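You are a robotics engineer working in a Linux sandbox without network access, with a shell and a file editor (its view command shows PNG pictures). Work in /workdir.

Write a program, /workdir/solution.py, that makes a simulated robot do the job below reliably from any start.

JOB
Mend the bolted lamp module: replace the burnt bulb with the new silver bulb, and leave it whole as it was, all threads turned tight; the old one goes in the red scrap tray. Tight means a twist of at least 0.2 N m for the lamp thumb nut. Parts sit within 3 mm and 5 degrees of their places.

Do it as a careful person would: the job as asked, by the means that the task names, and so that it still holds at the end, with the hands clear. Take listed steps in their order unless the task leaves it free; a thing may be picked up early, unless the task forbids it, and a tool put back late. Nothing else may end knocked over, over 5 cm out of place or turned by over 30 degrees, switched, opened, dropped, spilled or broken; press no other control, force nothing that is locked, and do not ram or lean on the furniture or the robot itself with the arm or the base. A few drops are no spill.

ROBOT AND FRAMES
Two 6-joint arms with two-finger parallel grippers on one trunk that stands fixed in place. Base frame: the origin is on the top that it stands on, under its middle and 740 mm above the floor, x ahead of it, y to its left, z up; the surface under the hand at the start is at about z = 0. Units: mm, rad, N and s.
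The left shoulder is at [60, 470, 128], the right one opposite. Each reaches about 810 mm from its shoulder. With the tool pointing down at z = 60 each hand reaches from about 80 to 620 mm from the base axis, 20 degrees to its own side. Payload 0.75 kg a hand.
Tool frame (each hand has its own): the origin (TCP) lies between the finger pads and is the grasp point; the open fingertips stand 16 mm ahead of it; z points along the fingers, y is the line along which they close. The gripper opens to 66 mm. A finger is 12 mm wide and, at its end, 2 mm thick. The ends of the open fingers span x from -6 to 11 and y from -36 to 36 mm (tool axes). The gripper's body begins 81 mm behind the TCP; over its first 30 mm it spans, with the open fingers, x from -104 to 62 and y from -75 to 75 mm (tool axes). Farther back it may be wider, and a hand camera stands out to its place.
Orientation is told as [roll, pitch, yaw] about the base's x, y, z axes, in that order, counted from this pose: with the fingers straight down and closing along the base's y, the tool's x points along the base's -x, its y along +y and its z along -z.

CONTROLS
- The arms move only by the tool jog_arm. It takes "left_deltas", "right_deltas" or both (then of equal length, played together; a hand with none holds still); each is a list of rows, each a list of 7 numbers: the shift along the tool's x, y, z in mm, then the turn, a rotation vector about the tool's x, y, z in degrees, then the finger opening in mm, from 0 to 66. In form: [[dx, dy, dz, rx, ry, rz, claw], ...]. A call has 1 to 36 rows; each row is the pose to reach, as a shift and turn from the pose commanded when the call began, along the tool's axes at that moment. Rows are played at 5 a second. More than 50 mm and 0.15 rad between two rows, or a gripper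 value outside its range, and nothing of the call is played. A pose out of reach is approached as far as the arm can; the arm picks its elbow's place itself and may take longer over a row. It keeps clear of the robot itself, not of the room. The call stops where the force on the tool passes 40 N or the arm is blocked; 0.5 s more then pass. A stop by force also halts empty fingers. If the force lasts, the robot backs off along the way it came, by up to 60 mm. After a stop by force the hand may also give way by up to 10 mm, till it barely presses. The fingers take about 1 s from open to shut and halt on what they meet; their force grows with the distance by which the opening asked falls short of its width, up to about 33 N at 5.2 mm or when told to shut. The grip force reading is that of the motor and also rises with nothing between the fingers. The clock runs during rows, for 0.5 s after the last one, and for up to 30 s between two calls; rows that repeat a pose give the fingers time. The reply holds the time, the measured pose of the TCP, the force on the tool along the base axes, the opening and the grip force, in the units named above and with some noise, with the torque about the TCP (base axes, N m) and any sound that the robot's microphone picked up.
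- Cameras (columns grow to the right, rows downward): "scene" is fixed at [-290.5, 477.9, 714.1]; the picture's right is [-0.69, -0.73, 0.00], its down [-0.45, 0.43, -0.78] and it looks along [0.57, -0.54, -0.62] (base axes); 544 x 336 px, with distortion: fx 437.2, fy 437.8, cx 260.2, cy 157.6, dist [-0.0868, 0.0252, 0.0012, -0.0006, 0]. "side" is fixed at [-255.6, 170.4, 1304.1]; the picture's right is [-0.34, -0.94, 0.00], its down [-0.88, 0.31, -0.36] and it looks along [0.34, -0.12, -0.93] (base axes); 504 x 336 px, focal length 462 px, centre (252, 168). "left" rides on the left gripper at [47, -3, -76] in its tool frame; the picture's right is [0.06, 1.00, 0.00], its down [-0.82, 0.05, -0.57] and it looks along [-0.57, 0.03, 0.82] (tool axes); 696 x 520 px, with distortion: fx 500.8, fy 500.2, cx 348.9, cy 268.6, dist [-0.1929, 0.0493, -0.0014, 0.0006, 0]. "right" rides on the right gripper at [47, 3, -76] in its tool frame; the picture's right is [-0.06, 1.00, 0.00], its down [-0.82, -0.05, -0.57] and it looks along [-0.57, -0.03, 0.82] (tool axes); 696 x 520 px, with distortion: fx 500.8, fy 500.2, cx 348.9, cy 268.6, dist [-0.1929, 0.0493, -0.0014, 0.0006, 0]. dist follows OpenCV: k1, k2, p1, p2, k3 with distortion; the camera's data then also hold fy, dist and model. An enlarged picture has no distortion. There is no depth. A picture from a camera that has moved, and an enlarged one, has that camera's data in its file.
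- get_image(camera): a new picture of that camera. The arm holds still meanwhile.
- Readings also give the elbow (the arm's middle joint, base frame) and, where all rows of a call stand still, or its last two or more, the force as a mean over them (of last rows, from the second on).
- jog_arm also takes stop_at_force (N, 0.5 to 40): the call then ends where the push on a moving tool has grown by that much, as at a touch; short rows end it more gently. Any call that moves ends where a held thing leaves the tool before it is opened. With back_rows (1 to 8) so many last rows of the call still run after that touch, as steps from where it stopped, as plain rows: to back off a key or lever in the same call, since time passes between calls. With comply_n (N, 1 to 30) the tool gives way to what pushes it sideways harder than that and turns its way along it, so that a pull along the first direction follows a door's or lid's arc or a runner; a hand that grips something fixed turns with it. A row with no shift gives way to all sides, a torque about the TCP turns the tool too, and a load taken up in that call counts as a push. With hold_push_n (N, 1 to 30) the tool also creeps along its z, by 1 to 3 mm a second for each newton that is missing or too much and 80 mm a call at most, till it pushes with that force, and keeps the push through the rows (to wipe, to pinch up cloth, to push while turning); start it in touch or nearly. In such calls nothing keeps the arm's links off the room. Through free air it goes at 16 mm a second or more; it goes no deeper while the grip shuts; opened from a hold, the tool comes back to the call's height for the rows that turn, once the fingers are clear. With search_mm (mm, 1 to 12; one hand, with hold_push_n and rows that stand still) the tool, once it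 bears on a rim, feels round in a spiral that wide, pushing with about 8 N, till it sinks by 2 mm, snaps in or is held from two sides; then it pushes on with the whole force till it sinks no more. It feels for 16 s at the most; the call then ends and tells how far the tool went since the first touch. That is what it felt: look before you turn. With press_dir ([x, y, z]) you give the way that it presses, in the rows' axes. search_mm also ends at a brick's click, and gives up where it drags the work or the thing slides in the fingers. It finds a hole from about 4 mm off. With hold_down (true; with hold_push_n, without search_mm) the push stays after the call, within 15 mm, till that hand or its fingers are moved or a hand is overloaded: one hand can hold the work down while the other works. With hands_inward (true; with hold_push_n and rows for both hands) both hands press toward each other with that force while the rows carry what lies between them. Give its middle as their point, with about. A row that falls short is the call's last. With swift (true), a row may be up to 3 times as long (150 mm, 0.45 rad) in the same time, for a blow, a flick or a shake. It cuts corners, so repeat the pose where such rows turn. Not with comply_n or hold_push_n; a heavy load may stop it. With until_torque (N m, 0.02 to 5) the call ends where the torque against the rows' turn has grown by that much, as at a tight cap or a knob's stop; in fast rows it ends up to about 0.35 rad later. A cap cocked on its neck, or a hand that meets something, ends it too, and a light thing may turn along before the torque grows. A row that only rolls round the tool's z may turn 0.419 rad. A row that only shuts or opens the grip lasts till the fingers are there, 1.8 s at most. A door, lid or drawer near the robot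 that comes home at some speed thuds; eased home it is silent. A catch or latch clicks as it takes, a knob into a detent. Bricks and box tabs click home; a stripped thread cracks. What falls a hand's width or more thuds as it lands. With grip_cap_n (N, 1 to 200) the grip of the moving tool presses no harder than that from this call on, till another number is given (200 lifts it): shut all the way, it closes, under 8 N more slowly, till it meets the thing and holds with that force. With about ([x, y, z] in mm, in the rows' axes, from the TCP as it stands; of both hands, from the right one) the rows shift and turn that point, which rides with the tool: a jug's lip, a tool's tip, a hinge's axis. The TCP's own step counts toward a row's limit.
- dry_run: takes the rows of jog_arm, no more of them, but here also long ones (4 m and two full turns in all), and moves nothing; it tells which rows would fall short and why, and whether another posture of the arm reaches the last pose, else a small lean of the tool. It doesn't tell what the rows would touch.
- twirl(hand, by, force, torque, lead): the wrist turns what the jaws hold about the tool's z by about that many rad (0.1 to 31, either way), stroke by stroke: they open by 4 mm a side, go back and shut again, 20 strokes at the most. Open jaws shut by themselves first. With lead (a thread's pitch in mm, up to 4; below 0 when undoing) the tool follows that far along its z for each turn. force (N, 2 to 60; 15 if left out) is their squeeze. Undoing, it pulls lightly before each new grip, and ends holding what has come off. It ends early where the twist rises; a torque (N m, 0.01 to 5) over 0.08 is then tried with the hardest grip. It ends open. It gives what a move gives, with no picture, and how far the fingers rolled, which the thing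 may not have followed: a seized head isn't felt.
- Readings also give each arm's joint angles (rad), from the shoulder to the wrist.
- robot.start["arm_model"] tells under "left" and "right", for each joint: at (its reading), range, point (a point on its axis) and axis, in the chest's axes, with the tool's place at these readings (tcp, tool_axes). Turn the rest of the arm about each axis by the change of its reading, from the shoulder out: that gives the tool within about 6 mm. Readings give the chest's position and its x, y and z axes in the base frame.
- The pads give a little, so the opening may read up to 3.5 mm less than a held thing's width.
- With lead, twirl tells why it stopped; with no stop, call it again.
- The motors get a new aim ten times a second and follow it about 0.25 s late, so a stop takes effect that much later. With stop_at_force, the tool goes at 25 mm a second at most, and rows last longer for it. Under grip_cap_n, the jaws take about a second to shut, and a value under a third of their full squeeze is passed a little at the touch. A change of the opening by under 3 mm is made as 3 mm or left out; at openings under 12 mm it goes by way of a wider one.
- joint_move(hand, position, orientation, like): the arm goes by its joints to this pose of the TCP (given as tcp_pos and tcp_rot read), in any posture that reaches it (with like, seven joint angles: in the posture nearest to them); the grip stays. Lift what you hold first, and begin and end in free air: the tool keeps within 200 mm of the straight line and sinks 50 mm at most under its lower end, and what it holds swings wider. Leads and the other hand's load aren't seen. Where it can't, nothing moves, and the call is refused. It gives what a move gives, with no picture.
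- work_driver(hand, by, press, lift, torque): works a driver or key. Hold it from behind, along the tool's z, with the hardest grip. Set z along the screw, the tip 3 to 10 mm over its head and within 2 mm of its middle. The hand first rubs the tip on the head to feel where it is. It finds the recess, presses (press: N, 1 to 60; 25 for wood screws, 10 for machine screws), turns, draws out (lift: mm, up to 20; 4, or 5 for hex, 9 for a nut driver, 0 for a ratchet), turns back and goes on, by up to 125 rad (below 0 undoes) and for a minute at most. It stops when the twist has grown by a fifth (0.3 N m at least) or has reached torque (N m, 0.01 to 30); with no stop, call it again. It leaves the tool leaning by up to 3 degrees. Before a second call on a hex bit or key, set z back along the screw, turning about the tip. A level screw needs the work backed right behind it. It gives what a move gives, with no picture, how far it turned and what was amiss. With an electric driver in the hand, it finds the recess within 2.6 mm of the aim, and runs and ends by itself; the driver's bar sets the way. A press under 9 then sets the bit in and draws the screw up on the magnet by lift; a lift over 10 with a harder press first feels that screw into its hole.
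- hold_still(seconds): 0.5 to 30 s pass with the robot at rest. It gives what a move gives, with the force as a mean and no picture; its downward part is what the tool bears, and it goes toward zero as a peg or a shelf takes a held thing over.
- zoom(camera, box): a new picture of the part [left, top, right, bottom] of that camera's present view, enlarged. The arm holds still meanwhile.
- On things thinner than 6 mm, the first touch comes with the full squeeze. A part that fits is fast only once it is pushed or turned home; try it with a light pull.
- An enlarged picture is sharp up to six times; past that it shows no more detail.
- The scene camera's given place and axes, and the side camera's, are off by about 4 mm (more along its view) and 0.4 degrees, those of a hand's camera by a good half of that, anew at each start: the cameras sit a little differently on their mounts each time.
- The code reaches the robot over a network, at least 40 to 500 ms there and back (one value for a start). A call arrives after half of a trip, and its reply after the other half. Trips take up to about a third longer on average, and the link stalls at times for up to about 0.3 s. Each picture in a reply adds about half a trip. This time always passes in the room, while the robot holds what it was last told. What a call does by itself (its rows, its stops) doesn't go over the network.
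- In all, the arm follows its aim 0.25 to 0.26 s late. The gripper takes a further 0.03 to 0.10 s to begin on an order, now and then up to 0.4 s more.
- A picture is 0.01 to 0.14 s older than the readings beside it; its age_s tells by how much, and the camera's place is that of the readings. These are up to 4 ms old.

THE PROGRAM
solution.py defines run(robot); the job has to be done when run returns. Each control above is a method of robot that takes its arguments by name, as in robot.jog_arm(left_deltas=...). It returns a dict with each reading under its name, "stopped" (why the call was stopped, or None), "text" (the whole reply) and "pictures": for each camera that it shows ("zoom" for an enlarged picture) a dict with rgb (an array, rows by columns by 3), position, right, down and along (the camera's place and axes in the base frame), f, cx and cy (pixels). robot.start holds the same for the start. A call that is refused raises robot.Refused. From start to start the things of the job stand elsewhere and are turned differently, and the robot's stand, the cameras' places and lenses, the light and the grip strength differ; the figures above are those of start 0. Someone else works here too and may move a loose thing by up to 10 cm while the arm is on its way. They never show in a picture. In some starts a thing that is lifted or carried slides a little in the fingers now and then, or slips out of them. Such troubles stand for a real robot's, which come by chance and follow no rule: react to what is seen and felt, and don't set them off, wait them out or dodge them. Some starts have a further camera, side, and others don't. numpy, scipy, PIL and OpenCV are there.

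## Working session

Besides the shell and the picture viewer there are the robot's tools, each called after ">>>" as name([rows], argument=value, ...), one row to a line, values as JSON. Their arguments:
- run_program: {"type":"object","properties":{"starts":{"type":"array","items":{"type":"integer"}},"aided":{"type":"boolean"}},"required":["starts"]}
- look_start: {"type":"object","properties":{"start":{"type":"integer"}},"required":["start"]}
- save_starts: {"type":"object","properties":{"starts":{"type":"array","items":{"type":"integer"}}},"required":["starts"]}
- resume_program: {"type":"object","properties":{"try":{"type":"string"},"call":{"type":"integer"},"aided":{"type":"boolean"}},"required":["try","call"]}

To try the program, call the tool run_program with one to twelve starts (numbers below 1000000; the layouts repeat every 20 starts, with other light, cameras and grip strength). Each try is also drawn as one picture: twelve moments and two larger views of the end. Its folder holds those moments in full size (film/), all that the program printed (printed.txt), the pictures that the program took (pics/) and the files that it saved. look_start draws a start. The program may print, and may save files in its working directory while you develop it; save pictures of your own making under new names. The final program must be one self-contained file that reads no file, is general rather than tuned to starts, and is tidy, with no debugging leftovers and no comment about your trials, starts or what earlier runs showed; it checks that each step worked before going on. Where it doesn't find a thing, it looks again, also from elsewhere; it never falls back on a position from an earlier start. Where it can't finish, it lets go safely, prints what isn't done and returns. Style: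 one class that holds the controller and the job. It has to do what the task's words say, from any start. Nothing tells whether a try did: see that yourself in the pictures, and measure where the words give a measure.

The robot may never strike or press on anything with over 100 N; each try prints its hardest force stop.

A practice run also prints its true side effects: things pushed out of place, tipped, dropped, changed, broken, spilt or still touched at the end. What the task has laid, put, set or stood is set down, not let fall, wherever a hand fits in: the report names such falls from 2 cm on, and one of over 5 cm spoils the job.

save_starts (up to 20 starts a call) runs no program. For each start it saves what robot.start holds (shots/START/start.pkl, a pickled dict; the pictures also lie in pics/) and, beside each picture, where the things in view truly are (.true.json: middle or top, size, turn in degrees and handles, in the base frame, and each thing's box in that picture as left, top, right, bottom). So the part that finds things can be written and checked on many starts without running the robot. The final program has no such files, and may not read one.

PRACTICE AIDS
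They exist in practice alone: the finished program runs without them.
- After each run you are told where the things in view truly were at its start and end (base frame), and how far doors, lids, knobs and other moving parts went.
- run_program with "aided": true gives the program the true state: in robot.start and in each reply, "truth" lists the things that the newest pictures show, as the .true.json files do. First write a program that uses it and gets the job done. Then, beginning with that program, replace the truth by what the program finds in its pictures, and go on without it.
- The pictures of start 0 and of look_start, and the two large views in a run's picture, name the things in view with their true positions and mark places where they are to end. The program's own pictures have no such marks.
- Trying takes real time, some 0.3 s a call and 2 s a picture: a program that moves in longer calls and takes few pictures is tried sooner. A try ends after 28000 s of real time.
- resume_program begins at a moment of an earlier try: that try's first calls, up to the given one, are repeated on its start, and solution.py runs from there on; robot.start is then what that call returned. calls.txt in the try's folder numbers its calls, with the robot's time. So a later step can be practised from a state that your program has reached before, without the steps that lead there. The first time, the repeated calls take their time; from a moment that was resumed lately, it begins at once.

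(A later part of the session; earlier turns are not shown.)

```bash
cd /workdir; sed -n 1,480p dev/ctl.py
```

```text
from vis import *
from models import *


def thing(name, body, height, reach, period, width=0, opening=0, pinch=0, tipping=0, seat=(0, 0, 0), ledges=()):
    """A loose thing. reach: its radius; period: the turn that leaves it the same (0 if round); width, opening, pinch:
    how wide it is where it is gripped, how wide the fingers come and at what height they grip; tipping: the lean from
    which it falls back on its foot; seat: its place in the module; ledges: the heights at which it may catch on its way in."""
    return SimpleNamespace(name=name, body=body, height=height, reach=reach, period=period, width=width, opening=opening,
                           pinch=pinch, tipping=tipping, seat=pose(seat), ledges=ledges, pose=None, lost=False, askew=False)


# ---------------------------------------------------------------- planning

JOINTS = [0, 1, 3, 4, 5, 6]             # the six of the seven listed joints that move
JERK = np.array([0.1, 0.08, 0.2, 0.15, 0.18, 0.18])     # degrees: how far each joint may miss a small step
OPEN, SHUT = 66.0, 0.0
PAD = 8.0                               # how far the middle of the pads lies ahead of the TCP
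CRUISE = 99.0                           # the height at which things and fingertips clear the module
THREAD = 6.2                            # how far a nut goes down from the start of its thread
TIGHT = 0.31                            # N m: the 0.2 that the job asks for and a margin for the reading
BEARABLE = 6000.0                       # the highest cost of a plan that is still carried out
LOCAL_SPREAD = np.array([0.8, 0.8, 0.8, 0.3, 0.3, 0.3])
CELL = 4.0
TABLE = np.stack(np.meshgrid(np.arange(0, 600, CELL), np.arange(-540, 540, CELL), 0.0, indexing='ij'), -1)[:, :, 0]


def disc(radius):
    return cv2.getStructuringElement(cv2.MORPH_ELLIPSE, (2 * round(radius / CELL) + 1,) * 2)


def count_around(cells, kernel):
    return cv2.filter2D(np.float32(cells), -1, np.float32(kernel), borderType=cv2.BORDER_CONSTANT)


def table_distance(bodies):
    """About how far each cell of the table is from the bodies."""
    return distance(TABLE.reshape(-1, 3) + (0, 0, 2), bodies).reshape(TABLE.shape[:2])


def crowding(points, bodies):
    """A cost for points that come close to the bodies."""
    room = distance(points, bodies)
    return (np.maximum(8 - room, 0) ** 2 + 100 * np.maximum(1.5 - room, 0) ** 2).sum()


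def cheapest(options, extra, limit=BEARABLE):
    """The best of the (cost, option) pairs once extra(option, what it may cost at most) is added; option None if none."""
    best = limit, None
    for cost, option in sorted(options, key=lambda pair: pair[0]):
        if cost >= best[0]:
            break
        cost += extra(option, best[0] - cost)
        if cost < best[0]:
            best = cost, option
    return best


def aloft(tool, part=None, hold=None):
    """The tool's pose, raised if need be, so that the hand and what it holds clear the module."""
    low = carry(tool, hand_points(OPEN))[:, 2].min()
    return raised(tool, max(0, CRUISE - (min(low, lowest(part.body, tool @ hold)) if part else low)))


def middle_of(part):
    return carry(part.pose, (0, 0, part.height / 2))


def footing(part):
    """The part's pose, without a lean that is too small to be sure of."""
    return levelled(part.pose) if stands(part.pose) else part.pose


def on_stud(part):
    return part.body is NUT and part.pose[2, 3] > part.seat[2, 3] - 3 and stands(part.pose)


def attitudes(part):
    """A grid of the turns that a thing may have come to rest in."""
    leans = [0] if part.body is TRAY else range(0, 91 if part.body is SLEEVE else 181, 18)
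    return [rot('zyz', (spin - heading, lean, heading)) for lean in leans
            for heading in np.linspace(0, 360, max(1, round(20 * np.sin(np.radians(lean)))), endpoint=False)
            for spin in np.arange(0, part.period or 1, 500 / part.reach)]


def holds(part):
    """The ways to hold the part as it lies: (a cost, its pose in the tool's frame). The straighter, the cheaper."""
    T = footing(part)
    level = -yaw_of(T) if stands(T) else np.degrees(np.arctan2(T[2, 1], T[2, 0]))
    spins = (-90, 90) if part.period == 180 else level + np.arange(0, 360, 15)
    pitches = [0] if on_stud(part) else range(-40, 41, 8) if stands(T) else range(-180, 180, 5)
    for spin in spins:
        for pitch in pitches:
            for shallow in (0,) if stands(T) else (0, 4):
                tool = upright((0, 0, part.pinch), spin, pitch) @ pose((0, 0, -PAD - shallow))
                if (T @ tool)[2, 2] < -0.57 and abs((T @ tool)[2, 1]) < 0.6:
                    yield 10 * abs(pitch) + 10 * shallow + 300 * abs((T @ tool)[2, 1]), inv(tool)


class Setback(Exception):
    """A step went wrong in a way that may be put right."""


class LampMender:
    def __init__(self, robot):
        self.robot = robot
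        self.reading = dict(robot.start)
        self.arms = [self.new_arm(side) for side in ('left', 'right')]
        self.nuts = [thing('thumb nut', NUT, 22, 13, 0, 25.4, 40, 17, 16, (0, y, 67.7), STUD_LEDGES[:1]) for y in STUDS]
        self.shield = thing('heat shield', SHIELD, 15, 59, 180, 52, OPEN, 10, 80, (0, 0, 65), STUD_LEDGES)
        self.sleeves = [thing('spacer sleeve', SLEEVE, 32, 8, 0, 15, 32, 24, 16, (0, y, 33), STUD_LEDGES) for y in STUDS]
        self.clamp = thing('bulb clamp', CLAMP, 17, 59, 180, 52, OPEN, 12, 80, (0, 0, 30), STUD_LEDGES)
        self.old_bulb = thing('burnt bulb', BULB, 58, 35, 90, 17, 36, 47, 32, (0, 0, 24), (30,))
        self.new_bulb = thing('new bulb', BULB, 58, 35, 90, 17, 36, 47, 32, (0, 0, 24), (30,))
        self.tray = thing('scrap tray', TRAY, 35, 92, 90)
        self.cover = [self.clamp, *self.sleeves, self.shield, *self.nuts]
        self.things = [self.old_bulb, *self.cover, self.new_bulb, self.tray]
        self.module = None
        self.bare = np.zeros(TABLE.shape[:2], bool)
        self.seen = np.zeros(TABLE.shape[:2], bool)
        self.obstacles = []
        self.idle_twists = []

    # ------------------------------------------------------------ arms and readings

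    def new_arm(self, side):
        model, chest = self.reading['arm_model'][side], np.array(self.reading['chest position'])
        axes = np.array(model['axis'])[JOINTS]
        arm = SimpleNamespace(
            side=side, sign=1 if side == 'left' else -1, at=np.degrees(model['at'])[JOINTS],
            limits=np.degrees(model['range'])[JOINTS], pivots=np.array(model['point'])[JOINTS] + chest,
            axes=axes / np.linalg.norm(axes, axis=1)[:, None],
            zero=pose(model['tcp'] + chest, Rotation.from_matrix(np.transpose(model['tool_axes'])).as_matrix()),
            error=np.zeros(15), doubt=np.diag(np.r_[4, 1.5, 2, 2.5, 2.5, 3, 30, 20, 2, LOCAL_SPREAD] ** 2),
            grip=OPEN, q=None, held=None, hold=None, resting=False, placed=False)
        self.read_arm(arm)
        sag, play = self.give(arm, arm.q)
        arm.aim = self.forward(arm, arm.q + sag + play * (0, 0.8, 0, 0, 0, 0))[0]
        picture = self.reading['pictures'][side]
        arm.mount = inv(self.forward(arm, arm.q)[0]) @ camera_pose(picture)
        match = search(picture, [(fingers(OPEN), pose())], inv(arm.mount),
                       lattice((9, 6, 10, 0, 0, 0), (0.5, 0.5, 1, 1, 1, 1)), (4, 4, 4, 0.25, 0.25, 0.25))
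        arm.mount = inv(match.move) @ arm.mount
        return arm

    @staticmethod
    def forward(arm, q):
        """The tool's pose at joint angles q (degrees), and its shift and turn per degree of each joint."""
        turns = Rotation.from_rotvec(arm.axes * (q - arm.at)[:, None], degrees=True).as_matrix()
        T, pivots, axes = np.eye(4), [], []
        for pivot, axis, turn in zip(arm.pivots, arm.axes, turns):
            pivots.append(carry(T, pivot))
            axes.append(T[:3, :3] @ axis)
            T = T @ pose(pivot - turn @ pivot, turn)
        T = T @ arm.zero
        return T, np.vstack([np.radians(np.cross(axes, T[:3, 3] - pivots)).T, np.transpose(axes)])

    def read_arm(self, arm):
        q = np.degrees(self.reading[arm.side + '_joint angles'])[JOINTS]
        read = pose(self.reading[arm.side + '_tcp_pos'],
                    Rotation.from_euler('xyz', self.reading[arm.side + '_tcp_rot']).as_matrix() @ DOWN)
        T, jacobian = self.forward(arm, q)
        weight = np.array([0.05] * 3 + [0.02] * 3) ** -2
        q = q + np.linalg.solve(jacobian.T * weight @ jacobian + 0.02 ** -2 * np.eye(6),
                                jacobian.T * weight @ difference(T, read))
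        if arm.q is not None:
            keep = np.r_[np.ones(9), np.full(6, np.exp(-np.abs(q - arm.q).sum() / 60))]
            arm.error = arm.error * keep
            arm.doubt = arm.doubt * np.outer(keep, keep) + np.diag((1 - keep ** 2) * np.r_[np.zeros(9), LOCAL_SPREAD ** 2])
        arm.q, arm.gap = q, self.reading[arm.side + '_finger_gap']

    def call(self, name, **arguments):
        try:
            reply = getattr(self.robot, name)(**arguments)
        except self.robot.Refused as refusal:
            raise Setback(f'the robot refused a call: {refusal}') from refusal
        if 'time' in reply:
            self.reading.update(reply)
            for arm in self.arms:
                self.read_arm(arm)
        return reply

    def tool(self, arm):
        """Where the tool truly is."""
        return shifted(self.forward(arm, arm.q + arm.error[:6])[0], arm.error[9:] + np.r_[arm.error[6:9], 0, 0, 0])

    def camera(self, arm):
        return self.tool(arm) @ arm.mount

    def joints_for(self, arm, goal, q):
        """The joint readings, next to q, at which the tool truly is at the goal; None if there are none."""
        goal = shifted(goal, -arm.error[9:] - np.r_[arm.error[6:9], 0, 0, 0])
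        for _ in range(30):
            T, jacobian = self.forward(arm, q + arm.error[:6])
            miss = difference(T, goal)
            if np.abs(miss).max() < 0.005:
                return q
            step = np.linalg.solve(jacobian.T @ jacobian + 1e-4 * np.eye(6), jacobian.T @ miss)
            q = q + step * min(1, 25 / np.abs(step).max())
        return None

    def reaches(self, arm, goal):
        """Whether the arm gets to the goal with its elbow and wrist still bent and no joint near its end."""
        wrist = carry(goal @ inv(arm.zero), arm.pivots[4])
        if not 150 < np.linalg.norm(wrist - arm.pivots[1] - arm.error[6:9]) < 610 or abs(stance(goal)[5]) > 125:
            return False
        q = self.joints_for(arm, goal, np.r_[60, 10, 80, 0, 90, 60 + arm.sign * stance(goal)[5]])
        return (q is not None and q[2] > 38 and q[4] > 15 and abs(q[3]) < 110
                and (q > arm.limits[:, 0] + 3).all() and (q < arm.limits[:, 1] - 3).all())

    @staticmethod
    def stretch(arm, place):
        return np.linalg.norm(place[..., :2] - arm.pivots[0, :2], axis=-1)

    def learn_error(self, arm, seen, noise):
        """Kalman step on the joints' offsets, the base's shift and a local remainder, from a seen tool pose."""
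        effect = np.c_[self.forward(arm, arm.q + arm.error[:6])[1], np.eye(6)[:, :3], np.eye(6)]
        gain = arm.doubt @ effect.T @ np.linalg.inv(effect @ arm.doubt @ effect.T + noise)
        before = arm.error
        for _ in range(3):
            arm.error = before + gain @ (difference(self.tool(arm), seen) + effect @ (arm.error - before))
        arm.doubt = arm.doubt - gain @ effect @ arm.doubt + np.diag(np.r_[np.zeros(9), 0.1 * LOCAL_SPREAD ** 2])

    # ------------------------------------------------------------ motion

    def give(self, arm, q):
        """Per joint (degrees): how far gravity holds it off its command, and how far friction does."""
        lever = self.forward(arm, q)[1][2]
        return np.array([0, 0.164, 0.066, 0, 0, 0]) * lever, np.array([0.18, 0.17 + 0.115 * abs(lever[1]), 0.46, 0.2, 0.26, 0.24])

    def play_rows(self, arm, aims, grips, **options):
        """Send the aims (poses as the robot reads them). Returns why the robot stopped, or None."""
        arm.grip, stopped = grips[-1], None
        for k in range(0, len(aims), 36):
            rows = [[*map(float, unnudge(inv(arm.aim) @ aim)), float(grip)]
                    for aim, grip in zip(aims[k:k + 36], grips[k:k + 36])]
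            before = self.tool(arm)
            stopped = self.call('jog_arm', **{arm.side + '_deltas': rows}, **options)['stopped']
            arm.aim = aims[k:k + 36][-1]
            if stopped:
                arm.aim = self.forward(arm, arm.q + self.give(arm, arm.q)[0])[0]
            if arm.held and arm.gap < arm.held.width - 6:
                part, arm.held = arm.held, None
                part.pose = (self.tool(arm) if stopped else before) @ arm.hold
                self.miss(part)
            if stopped:
                break
        return stopped

    def jaws(self, arm, opening):
        self.play_rows(arm, [arm.aim] * 2, [opening] * 2)

    def glide(self, arm, *goals, speed=130.0, touching=False):
        """Move the tool through the goals in straight lines, leading each joint by its friction and sag."""
        T, path = self.tool(arm), [arm.q]
        for goal in goals:
            way = difference(T, goal)
            count = int(np.ceil(max(np.linalg.norm(way[:3]) / (speed / 5), np.linalg.norm(way[3:]) / 6, len(goals) == 1) - 0.01))
            for share in np.arange(1, count + 1) / max(count, 1):
                path.append(self.joints_for(arm, shifted(T, way * share), path[-1]))
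                if path[-1] is None:
                    raise Setback('a pose is out of reach')
            T = goal
        if len(path) == 1:
            return
        steps = np.diff(path, axis=0)
        heading = np.clip(steps * len(steps) / 0.03, -1, 1)
        gives = [self.give(arm, q) for q in path]
        commands = [q + sag + play * h for q, (sag, play), h in zip(path, gives, np.vstack([heading[:1], heading]))]
        commands += [commands[-1]] * 2 + [path[-1] + gives[-1][0]]
        stopped = self.play_rows(arm, [self.forward(arm, q)[0] for q in commands], [arm.grip] * len(commands))
        if not touching:
            if stopped:
                raise Setback('the arm was stopped on its way')
            moved = (np.abs(arm.q - path[max(0, len(path) - 4)]) > 0.1) & (np.abs(heading[-1]) == 1)
            arm.aim = self.forward(arm, commands[-1] - 0.4 * (path[-1] - arm.q) * moved)[0]

    def settle(self, arm, goal, tolerance=1.0, tries=4):
        """Edge up to a goal close by. A joint that is moved at all jerks, so each try moves as few as will do."""
        allowed = np.array([tolerance, tolerance, 1.2, 1.0, 1.0, 1.0])

        def outcome(joints):
            change = effect * joints @ np.linalg.lstsq(effect * joints, miss, rcond=None)[0]
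            return ((change - miss) ** 2).sum() + ((effect * joints * JERK) ** 2).sum(), change
        for _ in range(tries):
            miss = difference(self.tool(arm), goal) / allowed
            if np.hypot(*miss[:2]) < 1 and np.abs(miss[2:]).max() < 1:
                return
            effect = self.forward(arm, arm.q + arm.error[:6])[1] / allowed[:, None]
            _, change = min((outcome(joints) for joints in product((0, 1), repeat=6) if any(joints)), key=lambda pair: pair[0])
            self.glide(arm, shifted(self.tool(arm), change * allowed), speed=50)

    def travel(self, arm, goal):
        """Go to the goal, once the other arm is out of the way."""
        for other in self.arms:
            if other is not arm:
                self.rest(other)
        arm.resting = False
        self.cross(arm, goal)

    def cross(self, arm, goal):
        """Go to the goal up, across and down, bowing round what is too tall to pass over."""
        start, end = stance(self.tool(arm)), stance(goal)
        legs = 1 + int(max(np.linalg.norm((end - start)[:3]) / 50, np.linalg.norm((end - start)[3:]) / 17))
        bulk = np.vstack([hand_points(OPEN), *([carry(arm.hold, arm.held.body['edges'][::10, :3])] if arm.held else [])])

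        def route(bow):
            return [aloft(shifted(from_stance(start + (end - start) * share), (bow * np.sin(np.pi * share), 0, 0)), arm.held, arm.hold)
                    for share in np.linspace(0, 1, legs + 1)]

        def cost(bow):
            return abs(bow) + crowding(np.vstack([carry(T, bulk) for T in route(bow)]), self.own_bulk() + self.obstacles)
        self.glide(arm, *route(min((0, -30, 30, -60), key=cost)), goal)

    def rest(self, arm):
        if not arm.resting:
            self.cross(arm, upright((230, 380 * arm.sign, 250)))
            arm.resting = True

    # ------------------------------------------------------------ seeing

    def scenery(self, without=None):
        """The module and all the things whose places are known, as bodies in the base frame."""
        gone = [without, *[arm.held for arm in self.arms]]
        return [(BASE, self.module)] * (self.module is not None) + [
            (t.body, t.pose) for t in self.things if t.pose is not None and not t.lost and not any(t is u for u in gone)]

    def own_bulk(self):
        """The robot's post and the feet of its arms, as bodies in the base frame."""
        feet = [(arm.pivots[0] + arm.error[6:9]) * (1, 1, 0) for arm in self.arms]
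        return [(POST, pose(np.mean([arm.error[6:9] for arm in self.arms], axis=0))), *[(ARM_BASE, pose(foot)) for foot in feet]]

    def in_the_way(self, arm, bodies):
        """The fingers, what they hold and these bodies, in the camera's frame."""
        view = inv(self.camera(arm))
        held = [(arm.held.body, inv(arm.mount) @ arm.hold)] if arm.held else []
        return [(fingers(round(arm.gap)), inv(arm.mount)), *held, *[(body, view @ T) for body, T in bodies]]

    def snap(self, arm):
        return self.call('get_image', camera=arm.side)['pictures'][arm.side]

    def look(self, arm):
        """A new picture, from which the pose of a held part and that of the tool are corrected."""
        picture = self.snap(arm)
        if arm.held:
            self.see_hold(arm, picture)
        if self.module is not None:
            self.see_module(arm, picture)
        return picture

    def whole_module(self):
        return [(BASE, pose())] + [(part.body, part.seat) for part in (self.old_bulb, *self.cover)]

    def see_module(self, arm, picture):
        """Correct the knowledge of the tool's pose by the module's edges. Returns whether they were seen."""
        frame = inv(self.camera(arm)) @ self.module
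        if arm.placed:
            match = search(picture, [(BASE, pose())], frame, lattice((4, 4, 0, 0, 0, 0), np.ones(6)), (3, 3, 3, 1, 1, 1),
                           self.in_the_way(arm, self.scenery()[1:]), tries=2)
        else:
            match = search(picture, self.whole_module(), frame, lattice((70, 70, 0, 0, 0, 10), (3.5, 3.5, 1, 1, 1, 2.5)),
                           (40, 40, 20, 5, 5, 5), self.in_the_way(arm, []), slack=4, tries=6)
        if match.score < 0.42 or match.score * np.sqrt(match.count) < 3.9:
            return False
        tool, axes = self.tool(arm), self.module[:3, :3].T
        lever = np.radians(np.cross(np.eye(3), self.module[:3, 3] - tool[:3, 3])).T
        effect = np.block([[axes, axes @ lever], [np.zeros((3, 3)), axes]])
        noise = np.linalg.inv(effect.T @ match.information @ effect / 9 + 1e-4 * np.eye(6)) + np.diag([0.1] * 3 + [0.04] * 3) ** 2
        self.learn_error(arm, self.module @ inv(match.move) @ inv(self.module) @ tool, noise)
        arm.placed = True
        return True

    def see_hold(self, arm, picture):
        """Correct the knowledge of how the part sits in the fingers, in which it may have slid and turned."""
        part, blockers = arm.held, self.in_the_way(arm, self.scenery())
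        del blockers[1]
        pads = pose((3, 0, PAD))
        frame, bodies = inv(arm.mount) @ pads, [(part.body, inv(pads) @ arm.hold)]
        twist = 2.0 if part.body is BULB else 0.3
        match = search(picture, bodies, frame, lattice((2, 0, 2, 0, 0, 0), (0.5, 1, 1, 1, 1, 1)),
                       (1.5, 1, 1.5, 0.3, 0.7, twist), blockers, tries=2)
        for far in (1, 2):
            wide = search(picture, bodies, frame, far * lattice((9, 0, 12, 0, 24, 0), (0.6, 1, 1.2, 1, 3, 1)),
                          (6 * far, 1, 6 * far, 0.5, 12 * far, 3 * twist), blockers, tries=4 * far)
            if wide.score > match.score + 0.04:
                match = wide
            if match.score > 0.42:
                break
        if match.score > 0.3:
            arm.hold = pads @ match.move @ bodies[0][1]

    def locate(self, arm, picture, part, span):
        """Correct a thing's pose, known within span mm, from a picture. Returns the match if it was seen there."""
        frame = pose(middle_of(part))
        bodies, step = [(part.body, inv(frame) @ part.pose)], span / 12 + 0.3
        turn = span if part.period or not stands(part.pose) else 0
        moves = lattice((span, span, span / 2 * part.askew, 0, 0, turn), (step, step, 3, 1, 1, 120 / part.reach))
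        spread = np.full(6, span) if part.askew else (span, span, 1.2, 0.4, 0.4, turn / 2)
        match = search(picture, bodies, inv(self.camera(arm)) @ frame, moves, spread, self.in_the_way(arm, self.scenery(part)), tries=3)
        if match.score < 0.36 or match.count < 30:
            return None
        part.pose = frame @ match.move @ bodies[0][1]
        return match

    def sight(self, arm, part, span):
        """Look at a thing where it should be."""
        if not self.locate(arm, self.look(arm), part, span):
            self.miss(part)

    @staticmethod
    def miss(part):
        part.lost = True
        raise Setback(f'the {part.name} is not where it should be')

    # ------------------------------------------------------------ searching

    def table_cells(self, arm, picture, bodies):
        """Which cells of the table the picture shows beside these bodies, and which of them look like bare table."""
        points = carry(inv(self.camera(arm)), TABLE.reshape(-1, 3))
        pixels = project(picture, points)
        seen = ((pixels > 3) & (pixels < np.array(picture['rgb'].shape[1::-1]) - 4)).all(1) & (np.hypot(*points.T[:2]) < points[:, 2])
        seen[seen] = ~hidden(points[seen], self.in_the_way(arm, bodies + self.own_bulk()), 3.0)
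        colour = cv2.remap(np.log(cv2.blur(np.float32(picture['rgb']), (5, 5)) + 8),
                           np.float32(pixels.reshape(*TABLE.shape[:2], 2)), None, cv2.INTER_LINEAR)
        seen = seen.reshape(TABLE.shape[:2])
        sample = seen & (self.bare if (seen & self.bare).sum() > 200 else TABLE[..., 0] < 270)
        if sample.sum() < 200:
            return seen & False, seen & False
        off = colour - np.median(colour[sample], axis=0)
        light = off.mean(2)
        return seen, seen & (np.linalg.norm(off - light[..., None], axis=2) < 0.07) & (light > -0.6)

    @staticmethod
    def blobs(seen, bare, reach):
        """The places where something about that large stands amid bare table, the clearest first."""
        inner, outer = disc(reach + 6), disc(reach + 36)
        marks = seen & ~bare
        filled, around = count_around(marks, inner), count_around(seen, outer) - count_around(seen, inner)
        stray = (count_around(marks, outer) - filled) / np.maximum(around, 1)
        merit = (filled / inner.sum() - stray) * (stray < 0.5) * (around > 0.3 * (outer.sum() - inner.sum()))
        peaks = (merit > 0.1) & (merit >= cv2.dilate(merit, disc(reach + 10)))
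        return TABLE[peaks][np.argsort(-merit[peaks])][:5]

    def spot(self, arm, picture, bodies, reach, period, others):
        """The best match for upright bodies among what a picture shows on the table: (score, pose)."""
        view, blockers, best = inv(self.camera(arm)), self.in_the_way(arm, others), (0.0, None)
        span = 24 + 0.3 * reach
        moves = lattice((span, span, 0, 0, 0, 45), (2.5, 2.5, 1, 1, 1, 250 / reach))
        spread = (60, 60, 3, 1, 1, 90) if arm.placed else (60, 60, 20, 5, 5, 90)
        for place in self.blobs(*self.table_cells(arm, picture, others), reach):
            for yaw in range(0, period, 90):
                frame = pose(place, rot('z', yaw))
                match = search(picture, bodies, view @ frame, moves, spread, blockers, tries=3)
                if match.count > 0.15 * sum(len(body['edges']) for body, _ in bodies) and match.score > best[0]:
                    best = match.score, frame @ match.move
        return best

    def lookouts(self, arm, x):
        views = [upright((x, y * arm.sign, 250), 0, 24) for y in (20, 170, 310)]
        return [view for view in views if self.reaches(arm, view)]

    def find_module(self):
        """Returns the arm that saw it."""
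        for x in (200, 260, 160):
            for arm in self.arms:
                for view in self.lookouts(arm, x):
                    self.travel(arm, view)
                    picture = self.look(arm)
                    score, found = self.spot(arm, picture, self.whole_module(), 90, 180, [])
                    if score > 0.5:
                        found = max(found, spun(found, 180), key=lambda T: fit(
                            picture, self.whole_module(), inv(self.camera(arm)) @ T, np.ones(6), self.in_the_way(arm, [])).score)
                        self.module = levelled(found, 0)
                        for part in (self.old_bulb, *self.cover):
                            part.pose = self.module @ part.seat
                        return arm
        raise RuntimeError('the module was not found')

    def take_bearings(self, arm):
        """Learn the arm's errors from several views of the module."""
```

```bash
cd /workdir; sed -n 481,972p dev/ctl.py
```

```text
        middle, seen = self.module[:3, 3], 0
        for height, side, yaw, pitch in ((230, 30, 0, 18), (200, 60, -40, 10), (170, 0, 35, 5), (230, 80, 0, 0), (200, 120, -60, 0)):
            for back in (0, 40, 80, 120):
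                turn = yaw * arm.sign if back < 40 else -60 * arm.sign
                view = upright((max(middle[0] - 20, 130), middle[1] + (side + back) * arm.sign, height), turn, pitch if back < 80 else 0)
                if self.reaches(arm, view):
                    self.travel(arm, view)
                    seen += self.see_module(arm, self.snap(arm))
                    break
            if seen == 3:
                return
        if not seen:
            raise Setback(f'the {arm.side} hand cannot make out the module')

    def survey(self, arm, x, scores):
        """Map the bare table on the arm's side, and look there for the tray and the new bulb."""
        for view in self.lookouts(arm, x):
            self.travel(arm, view)
            picture = self.look(arm)
            seen, bare = self.table_cells(arm, picture, [])
            self.seen |= seen
            self.bare |= bare
            for part in (self.tray, self.new_bulb):
                score, found = self.spot(arm, picture, [(part.body, pose())], part.reach, part.period, self.scenery(part))
                if score > scores.get(part.name, 0.5):
                    scores[part.name], part.pose = score, levelled(found, 0)

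    def mark_obstacles(self):
        """Whatever is large and no part of the job counts as a tall obstacle that leans back, as the leaflet does."""
        strange = np.uint8(self.seen & ~self.bare & (table_distance(self.scenery() + self.own_bulk()) > 25))
        strange = cv2.morphologyEx(cv2.morphologyEx(strange, cv2.MORPH_CLOSE, disc(8)), cv2.MORPH_OPEN, disc(8))
        count, labels = cv2.connectedComponents(strange)
        self.obstacles = [(hull(np.vstack([TABLE[labels == k] + shift for shift in ((0, 0, 0), (105, 0, 300), (150, 0, 0))])), pose())
                          for k in range(1, count) if np.ptp(TABLE[labels == k], axis=0).max() > 150]

    def view_of(self, point, heading, arms):
        """One of the arms, and a pose with about that yaw from which it sees the point, beside what it may hold."""
        options = []
        for arm in arms:
            for aim in ((-95, 0, 270), (95, 0, 270)) if arm.held else ((0, 0, 240),):
                for yaw, pitch in product(range(-120, 121, 20), (20, 5, -10, -25)):
                    turn = upright((0, 0, 0), yaw, pitch)
                    view = aloft(shifted(turn, point - carry(turn @ arm.mount, aim)), arm.held, arm.hold)
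                    cost = self.stretch(arm, view[:3, 3]) + 150 * arm.resting + 2 * abs(yaw - heading) - 4 * pitch
                    options.append((cost + 200 * bool(arm.held), (arm, view)))
        return cheapest(options, lambda option, _: np.inf if not self.reaches(*option) else crowding(
            carry(option[1], hand_points(OPEN)), self.own_bulk() + self.obstacles))[1]

    def sightings(self, arm, picture, part, last):
        """The poses in which a picture may show a lost thing, the likeliest first: (merit, pose)."""
        view, others = inv(self.camera(arm)), self.scenery(part)
        blockers, found = self.in_the_way(arm, others), []
        seen, bare = self.table_cells(arm, picture, others + self.obstacles)
        places = [place + (0, 0, 10) for place in self.blobs(seen, bare, max(part.reach, 12))[:3]]
        if part.body is not TRAY:
            places += [carry(T, (x, y, z)) for T, z, xs, ys in ((self.module, 35, (-30, 30), (-60, 0, 60)), (self.tray.pose, 15, (-30, 30), (-30, 30)))
                       for x in xs for y in ys if np.linalg.norm((carry(T, (x, y, 0)) - last)[:2]) < 120]
        centre = pose((0, 0, -part.height / 2))
        for place in places:
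            frames = [view @ pose(place, turn) @ centre for turn in attitudes(part)]
            for _, T in scan(picture, part.body, frames, 25 + 0.3 * part.reach)[:12]:
                match = fit(picture, [(part.body, centre)], T @ inv(centre), (20, 20, 20, 20, 20, 20), blockers, reach=(10, 6, 4, 2.5, 2.5))
                T = inv(view) @ T @ inv(centre) @ match.move @ centre
                depth = distance(carry(T, part.body['edges'][:, :3]), others + self.obstacles)
                if match.score > 0.4 and lowest(part.body, T) > -12 and np.mean(depth < -2) < 0.1:
                    found.append((merit_of(match), T))
        distinct = []
        for merit, T in sorted(found, key=lambda pair: -pair[0]):
            if all(np.linalg.norm((T - other)[:3] @ (0, 0, 15, 1)) + np.linalg.norm((T - other)[:3, 3]) > 8 for _, other in distinct):
                distinct.append((merit, T))
        return distinct[:6]

    def hunt(self, part):
        """Find a thing that has fallen or was moved, however it lies now, and make sure of it from a second side."""
        last, part.askew = part.pose[:3, 3] * (1, 1, 0), part.body is not TRAY
        aimed = (self.view_of(last + shift, heading, self.arms) for shift, heading in
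                 (((0, 0, 10), 0), ((0, 60, 10), -80), ((0, -60, 10), 80), ((-50, 0, 10), 0), ((60, 0, 10), 0)))
        wide = ((arm, view) for x in (200, 260, 150) for arm in self.arms for view in self.lookouts(arm, x))
        for arm, view in filter(None, chain(aimed, wide)):
            self.travel(arm, view)
            sightings = self.sightings(arm, self.look(arm), part, last)
            second = sightings and self.view_of(sightings[0][1][:3, 3], yaw_of(view) - 70 * np.sign(yaw_of(view) + arm.sign), self.arms)
            if not second:
                continue
            self.travel(*second)
            picture, confirmed = self.look(second[0]), []
            for merit, part.pose in sightings:
                match = self.locate(second[0], picture, part, 12)
                if match and match.score > 0.48:
                    confirmed.append((merit + merit_of(match), part.pose))
            if confirmed:
                part.pose, part.lost = max(confirmed, key=lambda pair: pair[0])[1], False
                return
        raise RuntimeError(f'the {part.name} was not found')

    # ------------------------------------------------------------ choosing grips and places

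    def awkwardness(self, arm, part, hold, place):
        """A cost for holding the part so at this place: for how the open hand crowds the table and what is on it."""
        tool, hand = place @ inv(hold), hand_points(part.opening)
        points = carry(tool, hand)
        cost = 100 * (np.maximum(2.4 - 0.09 * hand[:, 2] - points[:, 2], 0) ** 2).sum()
        if cost > BEARABLE or not self.reaches(arm, aloft(tool, part, hold)) or not self.reaches(arm, tool):
            return np.inf
        return cost + crowding(points, self.scenery(part) + self.own_bulk() + self.obstacles)

    @staticmethod
    def wrist_cost(arm, tool):
        return 0.3 * abs(yaw_of(tool) + 15 * arm.sign)

    def landing(self, arm, part, hold, places, limit=BEARABLE):
        """The best of the (cost, place) pairs for setting down the part held so."""
        return cheapest([(cost + self.wrist_cost(arm, place @ inv(hold)), place) for cost, place in places],
                        lambda place, _: self.awkwardness(arm, part, hold, place), limit)

    def destination(self, part):
        """Where the part is to end, in all the turns that will do: (cost, place) pairs."""
        if part is self.old_bulb:
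            return [(0, spun(levelled(self.tray.pose, 4), turn)) for turn in range(0, 360, 15)]
        return [(0, spun(self.module @ part.seat, turn)) for turn in range(0, 360, part.period or 15)]

    def plan(self, part, places=()):
        """The arm and the hold with which to take the part, and to get it to one of the places if any are given."""
        start, ways = footing(part), list(holds(part))
        ends = np.array([start[:3, 3], *[place[:3, 3] for _, place in places]])
        options = [(cost + self.stretch(arm, ends).max() + 50 * arm.resting + self.wrist_cost(arm, start @ inv(hold)), (arm, hold))
                   for arm in self.arms for cost, hold in ways]

        def extra(option, limit):
            cost = self.awkwardness(option[0], part, option[1], start)
            return cost + self.landing(option[0], part, option[1], places, limit - cost)[0] if places and cost < limit else cost
        return cheapest(options, extra)[1]

    def room(self, part, yaw):
        """For each cell of the table, how much room there is round the part when it stands there with this yaw."""
        clear = np.minimum(table_distance(self.scenery() + self.own_bulk() + self.obstacles),
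                           CELL * cv2.distanceTransform(np.uint8(self.bare), cv2.DIST_L2, 5) + 6)
        if part.period == 180 and yaw is not None:
            return cv2.erode(np.float32(clear), np.ones((1, 15) if yaw % 180 == 0 else (15, 1), np.uint8)) - 26
        return clear - part.reach

    def free_place(self, arm):
        """A place for the held part on the bare table, close to where it belongs, as upright as the hand can get it."""
        part, hold = arm.held, arm.hold
        approach = hold[2, :3]
        sideways = approach[2] > -0.7
        axis = np.array([approach[1], -approach[0], 0]) / max(np.hypot(*approach[:2]), 1e-9)
        leans = [*range(0, part.tipping + 1, 8), 90, 180] if sideways else [0]
        home = self.destination(part)[0][1][:3, 3]
        spots = TABLE[::3, ::3]
        remoteness = np.linalg.norm(spots - home, axis=2) + 3 * np.maximum(self.stretch(self.arms[int(home[1] < 0)], spots) - 480, 0)
        options = []
        for yaw in (0, 90) if part.period == 180 and not sideways else (None,):
            room = self.room(part, yaw)[::3, ::3]
            cost = remoteness + (12 if sideways else 5) * np.maximum((90 if sideways else 45) - room, 0)
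            usable = (room > 12) & (spots[..., 0] > 95) & (self.stretch(arm, spots) < 680)
            options += [(c, (spot, yaw)) for c, spot in zip(cost[usable], spots[usable])]

        def best_at(option, limit):
            spot, yaw = option
            places = []
            for lean in leans:
                leaning = nudge(np.r_[0, 0, 0, -lean * axis])
                leaning = raised(leaning, -lowest(part.body, leaning))
                turns = range(0, 360, 15) if yaw is None else (yaw, yaw + 180)
                places += [(10 * lean + 600 * (lean > part.tipping), pose(spot, rot('z', turn)) @ leaning) for turn in turns]
            return self.landing(arm, part, hold, places, limit)
        option = cheapest(sorted(options, key=lambda pair: pair[0])[:200:8 if sideways else 1], lambda *a: best_at(*a)[0])[1]
        if option is None:
            raise Setback(f'there is no free place for the {part.name}')
        return best_at(option, BEARABLE)[1]

    # ------------------------------------------------------------ picking and placing

    def reach_round(self, arm, part, hold):
        """Bring the open fingers round the part, by what the camera shows of it."""
        def goal():
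            return footing(part) @ inv(hold)
        planned, arm.grip = goal(), part.opening
        back = np.clip(CRUISE + 25 - planned[2, 3], 45, 100)
        view = planned @ pose((15, 0, -back))
        self.travel(arm, view if self.reaches(arm, view) else planned @ pose((0, 0, -back)))
        self.sight(arm, part, 14)
        if np.abs(difference(planned, goal())).max() > 6:
            raise Setback(f'the {part.name} has moved')
        self.glide(arm, goal() @ pose((0, 0, -30)), goal(), speed=70)
        self.sight(arm, part, 4)
        self.settle(arm, goal())

    def squeeze(self, arm, part, hold):
        self.jaws(arm, SHUT)
        if not part.width - 5 < arm.gap < part.width + 3:
            self.jaws(arm, part.opening)
            self.miss(part)
        off = unnudge(inv(self.tool(arm)) @ footing(part) @ inv(hold))
        arm.held, arm.hold = part, nudge(off * (1, 0, 1, 0, 1, 0)) @ hold

    def lift(self, arm):
        """Draw the held part straight up, clear of the module, and see how it sits in the fingers."""
        self.glide(arm, aloft(self.tool(arm), arm.held, arm.hold), speed=45, touching=True)
        self.look(arm)

    def pick(self, part, places=()):
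        """Take the part; in a way that gets it to one of the places, if there is such a way."""
        plan = (places and stands(part.pose) and self.plan(part, places)) or self.plan(part)
        if not plan:
            raise RuntimeError(f'the {part.name} cannot be gripped where it lies')
        arm, hold = plan
        self.reach_round(arm, part, hold)
        if on_stud(part):
            self.unscrew(arm, part)
        else:
            self.squeeze(arm, part, hold)
        self.lift(arm)

    def holder(self, part):
        return next((arm for arm in self.arms if arm.held is part), None)

    def release(self, arm):
        part, arm.held = arm.held, None
        part.pose, part.askew = self.tool(arm) @ arm.hold, False
        self.let_go(arm, part)

    def let_go(self, arm, part):
        self.jaws(arm, part.opening)
        tool = self.tool(arm)
        self.glide(arm, tool @ pose((0, 0, -np.clip(CRUISE + 20 - tool[2, 3], 35, 70))), speed=70)

    def set_down(self, arm, place):
        """Put the held part on the table or in the tray, and see that it stays there."""
        part = arm.held
        self.travel(arm, raised(place, 12) @ inv(arm.hold))
        self.look(arm)
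        self.glide(arm, raised(place, -1) @ inv(arm.hold), speed=20, touching=True)
        self.release(arm)
        if lean_of(place) > 20:
            self.miss(part)
        part.pose = levelled(part.pose, lowest(part.body, place))
        self.sight(arm, part, 8)

    def park(self, arm):
        """Put the held part on a free place, once a look from above has shown that it still is free."""
        for _ in range(3):
            place = self.free_place(arm)
            self.travel(arm, aloft(place @ inv(arm.hold), arm.held, arm.hold))
            seen, bare = self.table_cells(arm, self.look(arm), self.scenery())
            taken = cv2.morphologyEx(np.uint8(seen & ~bare), cv2.MORPH_OPEN, disc(4)) > 0
            self.bare &= ~taken
            if not (taken & (table_distance([(arm.held.body, levelled(place, 0))]) < 12)).any():
                break
        self.set_down(arm, place)

    def fetch(self, part):
        """Get the part in hand, ready for its destination; on the way, stand it up or pass it on if need be."""
        for _ in range(12):
            arm = self.holder(part)
            if not arm:
                self.pick(part, self.destination(part))
                continue
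            place = self.landing(arm, part, arm.hold, self.destination(part))[1]
            if place is not None and arm.hold[2, 2] < -0.7:
                return arm, place
            self.park(arm)
        raise RuntimeError(f'the {part.name} cannot be brought to its place')

    def foot(self, arm):
        """The height of the held part."""
        return (self.tool(arm) @ arm.hold)[2, 3]

    def pass_ledge(self, arm, seat, ledge):
        """Centre the held part over a ledge and feel past it, trying a little to each side if it catches."""
        def at(height):
            return shifted(seat, (*offset, height - seat[2, 3])) @ inv(arm.hold)
        for offset in ((0, 0), (0, 0), (0.7, 0), (-0.7, 0), (0, 0.7), (0, -0.7)):
            self.glide(arm, at(ledge + 2.5), speed=40, touching=True)
            self.look(arm)
            self.settle(arm, at(ledge + 2), 0.45, 8)
            self.glide(arm, at(ledge - 4.5), speed=12, touching=True)
            if self.foot(arm) < ledge - 2.2:
                return True
        return False

    def insert(self, arm, seat):
        """Lower the held part over its studs or into its pocket, till it rests."""
        part = arm.held
        rest = raised(seat, THREAD * (part.body is NUT))
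        for _ in range(3):
            self.travel(arm, raised(seat, CRUISE + 4 - seat[2, 3]) @ inv(arm.hold))
            self.look(arm)
            self.glide(arm, raised(seat, STUD_TOP + 6 - seat[2, 3]) @ inv(arm.hold), speed=40)
            if all(self.pass_ledge(arm, seat, ledge) for ledge in part.ledges):
                self.glide(arm, raised(rest, -1) @ inv(arm.hold), speed=25, touching=True)
                self.look(arm)
                if self.foot(arm) < rest[2, 3] + 2:
                    return
            self.lift(arm)
        self.park(arm)
        raise Setback(f'the {part.name} does not go into its place')

    def seated(self, part, rise=0.0):
        """Whether the part was last seen in its place in the module."""
        off = inv(raised(self.module @ part.seat, rise)) @ part.pose
        turn = (yaw_of(off) + part.period / 2) % part.period - part.period / 2 if part.period else 0
        return np.linalg.norm(off[:3, 3]) < 3 and lean_of(off) < 5 and abs(turn) < 5

    # ------------------------------------------------------------ threads

    def roll(self, arm, *moves, sink=0.0, **options):
        """Turn the wrist alone, sinking by so many mm: each move is (degrees clockwise, opening, degrees a row)."""
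        aims, grips, aim = [], [], arm.aim
        for degrees, opening, step in moves:
            count = max(1, int(np.ceil(abs(degrees) / step)))
            aims += [raised(spun(aim, degrees * (k + 1) / count), -sink * bool(degrees)) for k in range(count)]
            grips += [opening] * count
            aim = aims[-1]
        return self.play_rows(arm, aims, grips, **options)

    @staticmethod
    def over(nut, yaw):
        return upright(nut.pose[:3, 3] + (0, 0, nut.pinch + PAD), yaw)

    def stroke_ends(self, arm, nut):
        """The lowest and highest yaw between which the hand can swing round the nut."""
        free = [yaw for yaw in range(-120, 121, 10) if self.reaches(arm, self.over(nut, yaw))]
        low = max(min(free), min(-90, max(free) - 180))
        return low, min(max(free), low + 180)

    def regrip(self, arm, nut, yaw):
        """Open the fingers, swing round the nut to this yaw and shut them again."""
        self.roll(arm, (0, nut.opening, 1), (yaw_of(self.tool(arm)) - yaw, nut.opening, 23))
        self.settle(arm, self.over(nut, yaw), 1.2, 2)
        self.jaws(arm, SHUT)
        if arm.gap < nut.width - 6:
            self.jaws(arm, nut.opening)
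            self.miss(nut)

    def comes_up(self, arm):
        """Pull lightly. If the nut holds, give the pull up again."""
        aim, tool = arm.aim, self.tool(arm)
        self.glide(arm, raised(tool, 7), speed=35, touching=True)
        if self.tool(arm)[2, 3] - tool[2, 3] > 4:
            return True
        self.play_rows(arm, [aim], [arm.grip])
        return False

    def unscrew(self, arm, nut):
        """Undo the nut, stroke by stroke and slowly at first, till it comes away in the fingers."""
        (low, high), top, turned = self.stroke_ends(arm, nut), nut.seat[2, 3] + THREAD, 0.0
        nut.pose = levelled(nut.pose)
        for stroke in range(40):
            self.regrip(arm, nut, low + 13 * (stroke % 3) * (turned < 100))
            before = yaw_of(self.tool(arm))
            if turned < 100:
                self.roll(arm, (before - high, SHUT, 8), until_torque=0.4)
            else:
                self.roll(arm, (before - high, SHUT, 23))
            swing = yaw_of(self.tool(arm)) - before
            turned += swing
            nut.pose = raised(nut.pose, min(swing / 360, top - nut.pose[2, 3]))
            hold = inv(self.tool(arm)) @ nut.pose
            if nut.pose[2, 3] > top - 1.5 and self.comes_up(arm):
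                arm.held, arm.hold = nut, shifted(hold, (0, -hold[1, 3], 0))
                return
        raise RuntimeError('a thumb nut does not come off')

    def twist(self, arm):
        """The clockwise torque that the wrist's motor gives, friction included."""
        return self.call('hold_still', seconds=0.5)[arm.side + '_ft_torque'][2]

    def run_down(self, arm, nut):
        """Turn the gripped nut down its stud, stroke by stroke, till it bears on the shield."""
        low, high = self.stroke_ends(arm, nut)
        for _ in range(30):
            swing = max(0, yaw_of(self.tool(arm)) - low)
            nut.pose = raised(nut.pose, -min(swing / 360, nut.pose[2, 3] - nut.seat[2, 3]))
            if self.roll(arm, (swing, SHUT, 10), sink=1.5, until_torque=0.1):
                if nut.pose[2, 3] < nut.seat[2, 3] + 1.5:
                    return
            elif swing > 20:
                self.idle_twists.append(self.twist(arm))
            self.regrip(arm, nut, high)
        raise RuntimeError('a thumb nut does not take its thread')

    def tighten(self, arm, nut):
        """Turn the gripped nut on in small steps till it is tight, or as tight as the fingers can get it."""
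        low, high = self.stroke_ends(arm, nut)
        friction, most = np.median(self.idle_twists), 0.0
        for grip in range(8):
            start, twist = self.tool(arm), 0.15
            while yaw_of(self.tool(arm)) > low and np.linalg.norm(difference(start, self.tool(arm))[:2]) < 2.5:
                self.roll(arm, (3 if twist >= 0.15 else 7, SHUT, 4))
                before, twist = twist, self.twist(arm) - friction
                most = max(most, (before + twist) / 2)
                if most > TIGHT:
                    return
            if grip >= 2 and most > TIGHT - 0.06:
                return
            self.regrip(arm, nut, high - 17 * grip)
        raise RuntimeError('a thumb nut does not get tight')

    # ------------------------------------------------------------ the job

    def prepare(self, _):
        first, scores = self.find_module(), {}
        for x in (200, 260, 150):
            for arm in sorted(self.arms, key=lambda arm: arm is not first):
                if x == 200:
                    self.take_bearings(arm)
                self.survey(arm, x, scores)
            if len(scores) == 2:
                self.mark_obstacles()
                return
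        raise RuntimeError('the new bulb or the scrap tray was not found')

    def put_aside(self, part):
        if not self.holder(part):
            self.pick(part)
        self.park(self.holder(part))

    def scrap(self, part):
        arm, _ = self.fetch(part)
        arm, view = self.view_of(middle_of(self.tray), yaw_of(self.tool(arm)), [arm]) or self.view_of(middle_of(self.tray), 0, self.arms)
        self.travel(arm, view)
        self.sight(arm, self.tray, 14)
        self.set_down(*self.fetch(part))

    def install(self, part):
        arm, seat = self.fetch(part)
        self.insert(arm, seat)
        self.release(arm)
        self.sight(arm, part, 4)
        if not self.seated(part, THREAD * (part.body is NUT)):
            raise Setback(f'the {part.name} does not sit in its place')

    def work_nut(self, nut, turn):
        """Grip the nut on its stud, turn it in the given way and see that it is down."""
        if not on_stud(nut):
            self.install(nut)
        arm, hold = self.plan(nut)
        self.reach_round(arm, nut, hold)
        self.jaws(arm, SHUT)
        turn(arm, nut)
        self.let_go(arm, nut)
        self.sight(arm, nut, 4)
        if not self.seated(nut):
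            raise Setback('a thumb nut is not down on the shield')

    def screw_down(self, nut):
        self.work_nut(nut, self.run_down)

    def make_tight(self, nut):
        self.work_nut(nut, self.tighten)

    def see_through(self, step, part):
        """Do a step; after a setback, find what got lost and begin the step again."""
        for attempt in range(10):
            try:
                for arm in self.arms:
                    if attempt and not arm.held and arm.gap < 30:
                        self.jaws(arm, 40)
                for lost in self.things:
                    if lost.lost:
                        self.hunt(lost)
                return step(part)
            except Setback as setback:
                reason = setback
        raise RuntimeError(reason)

    def steps(self):
        """The job in its order: (what is to be done, the step, its part)."""
        return [('find the module, the new bulb and the scrap tray', self.prepare, None),
                *[(f'take a {part.name} off', self.put_aside, part) for part in self.cover[::-1]],
                ('put the burnt bulb in the scrap tray', self.scrap, self.old_bulb),
                *[(f'put a {part.name} in its place', self.install, part) for part in (self.new_bulb, *self.cover[:-2])],
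                *[(f'{deed} a thumb nut', step, nut) for nut in self.nuts
                  for deed, step in (('start', self.install), ('screw down', self.screw_down))],
                *[('tighten a thumb nut', self.make_tight, nut) for nut in (self.nuts[1], *self.nuts)]]

    def withdraw(self, arm):
        """Put down whatever the hand still holds, and take it clear of the work."""
        if arm.held:
            self.park(arm)
        self.jaws(arm, max(arm.grip, 40))
        self.rest(arm)

    def mend(self, first=0):
        steps = self.steps()
        for k, (_, step, part) in list(enumerate(steps))[first:]:
            self.step_number = k
            self.see_through(step, part)
        for arm in self.arms:
            self.withdraw(arm)
```

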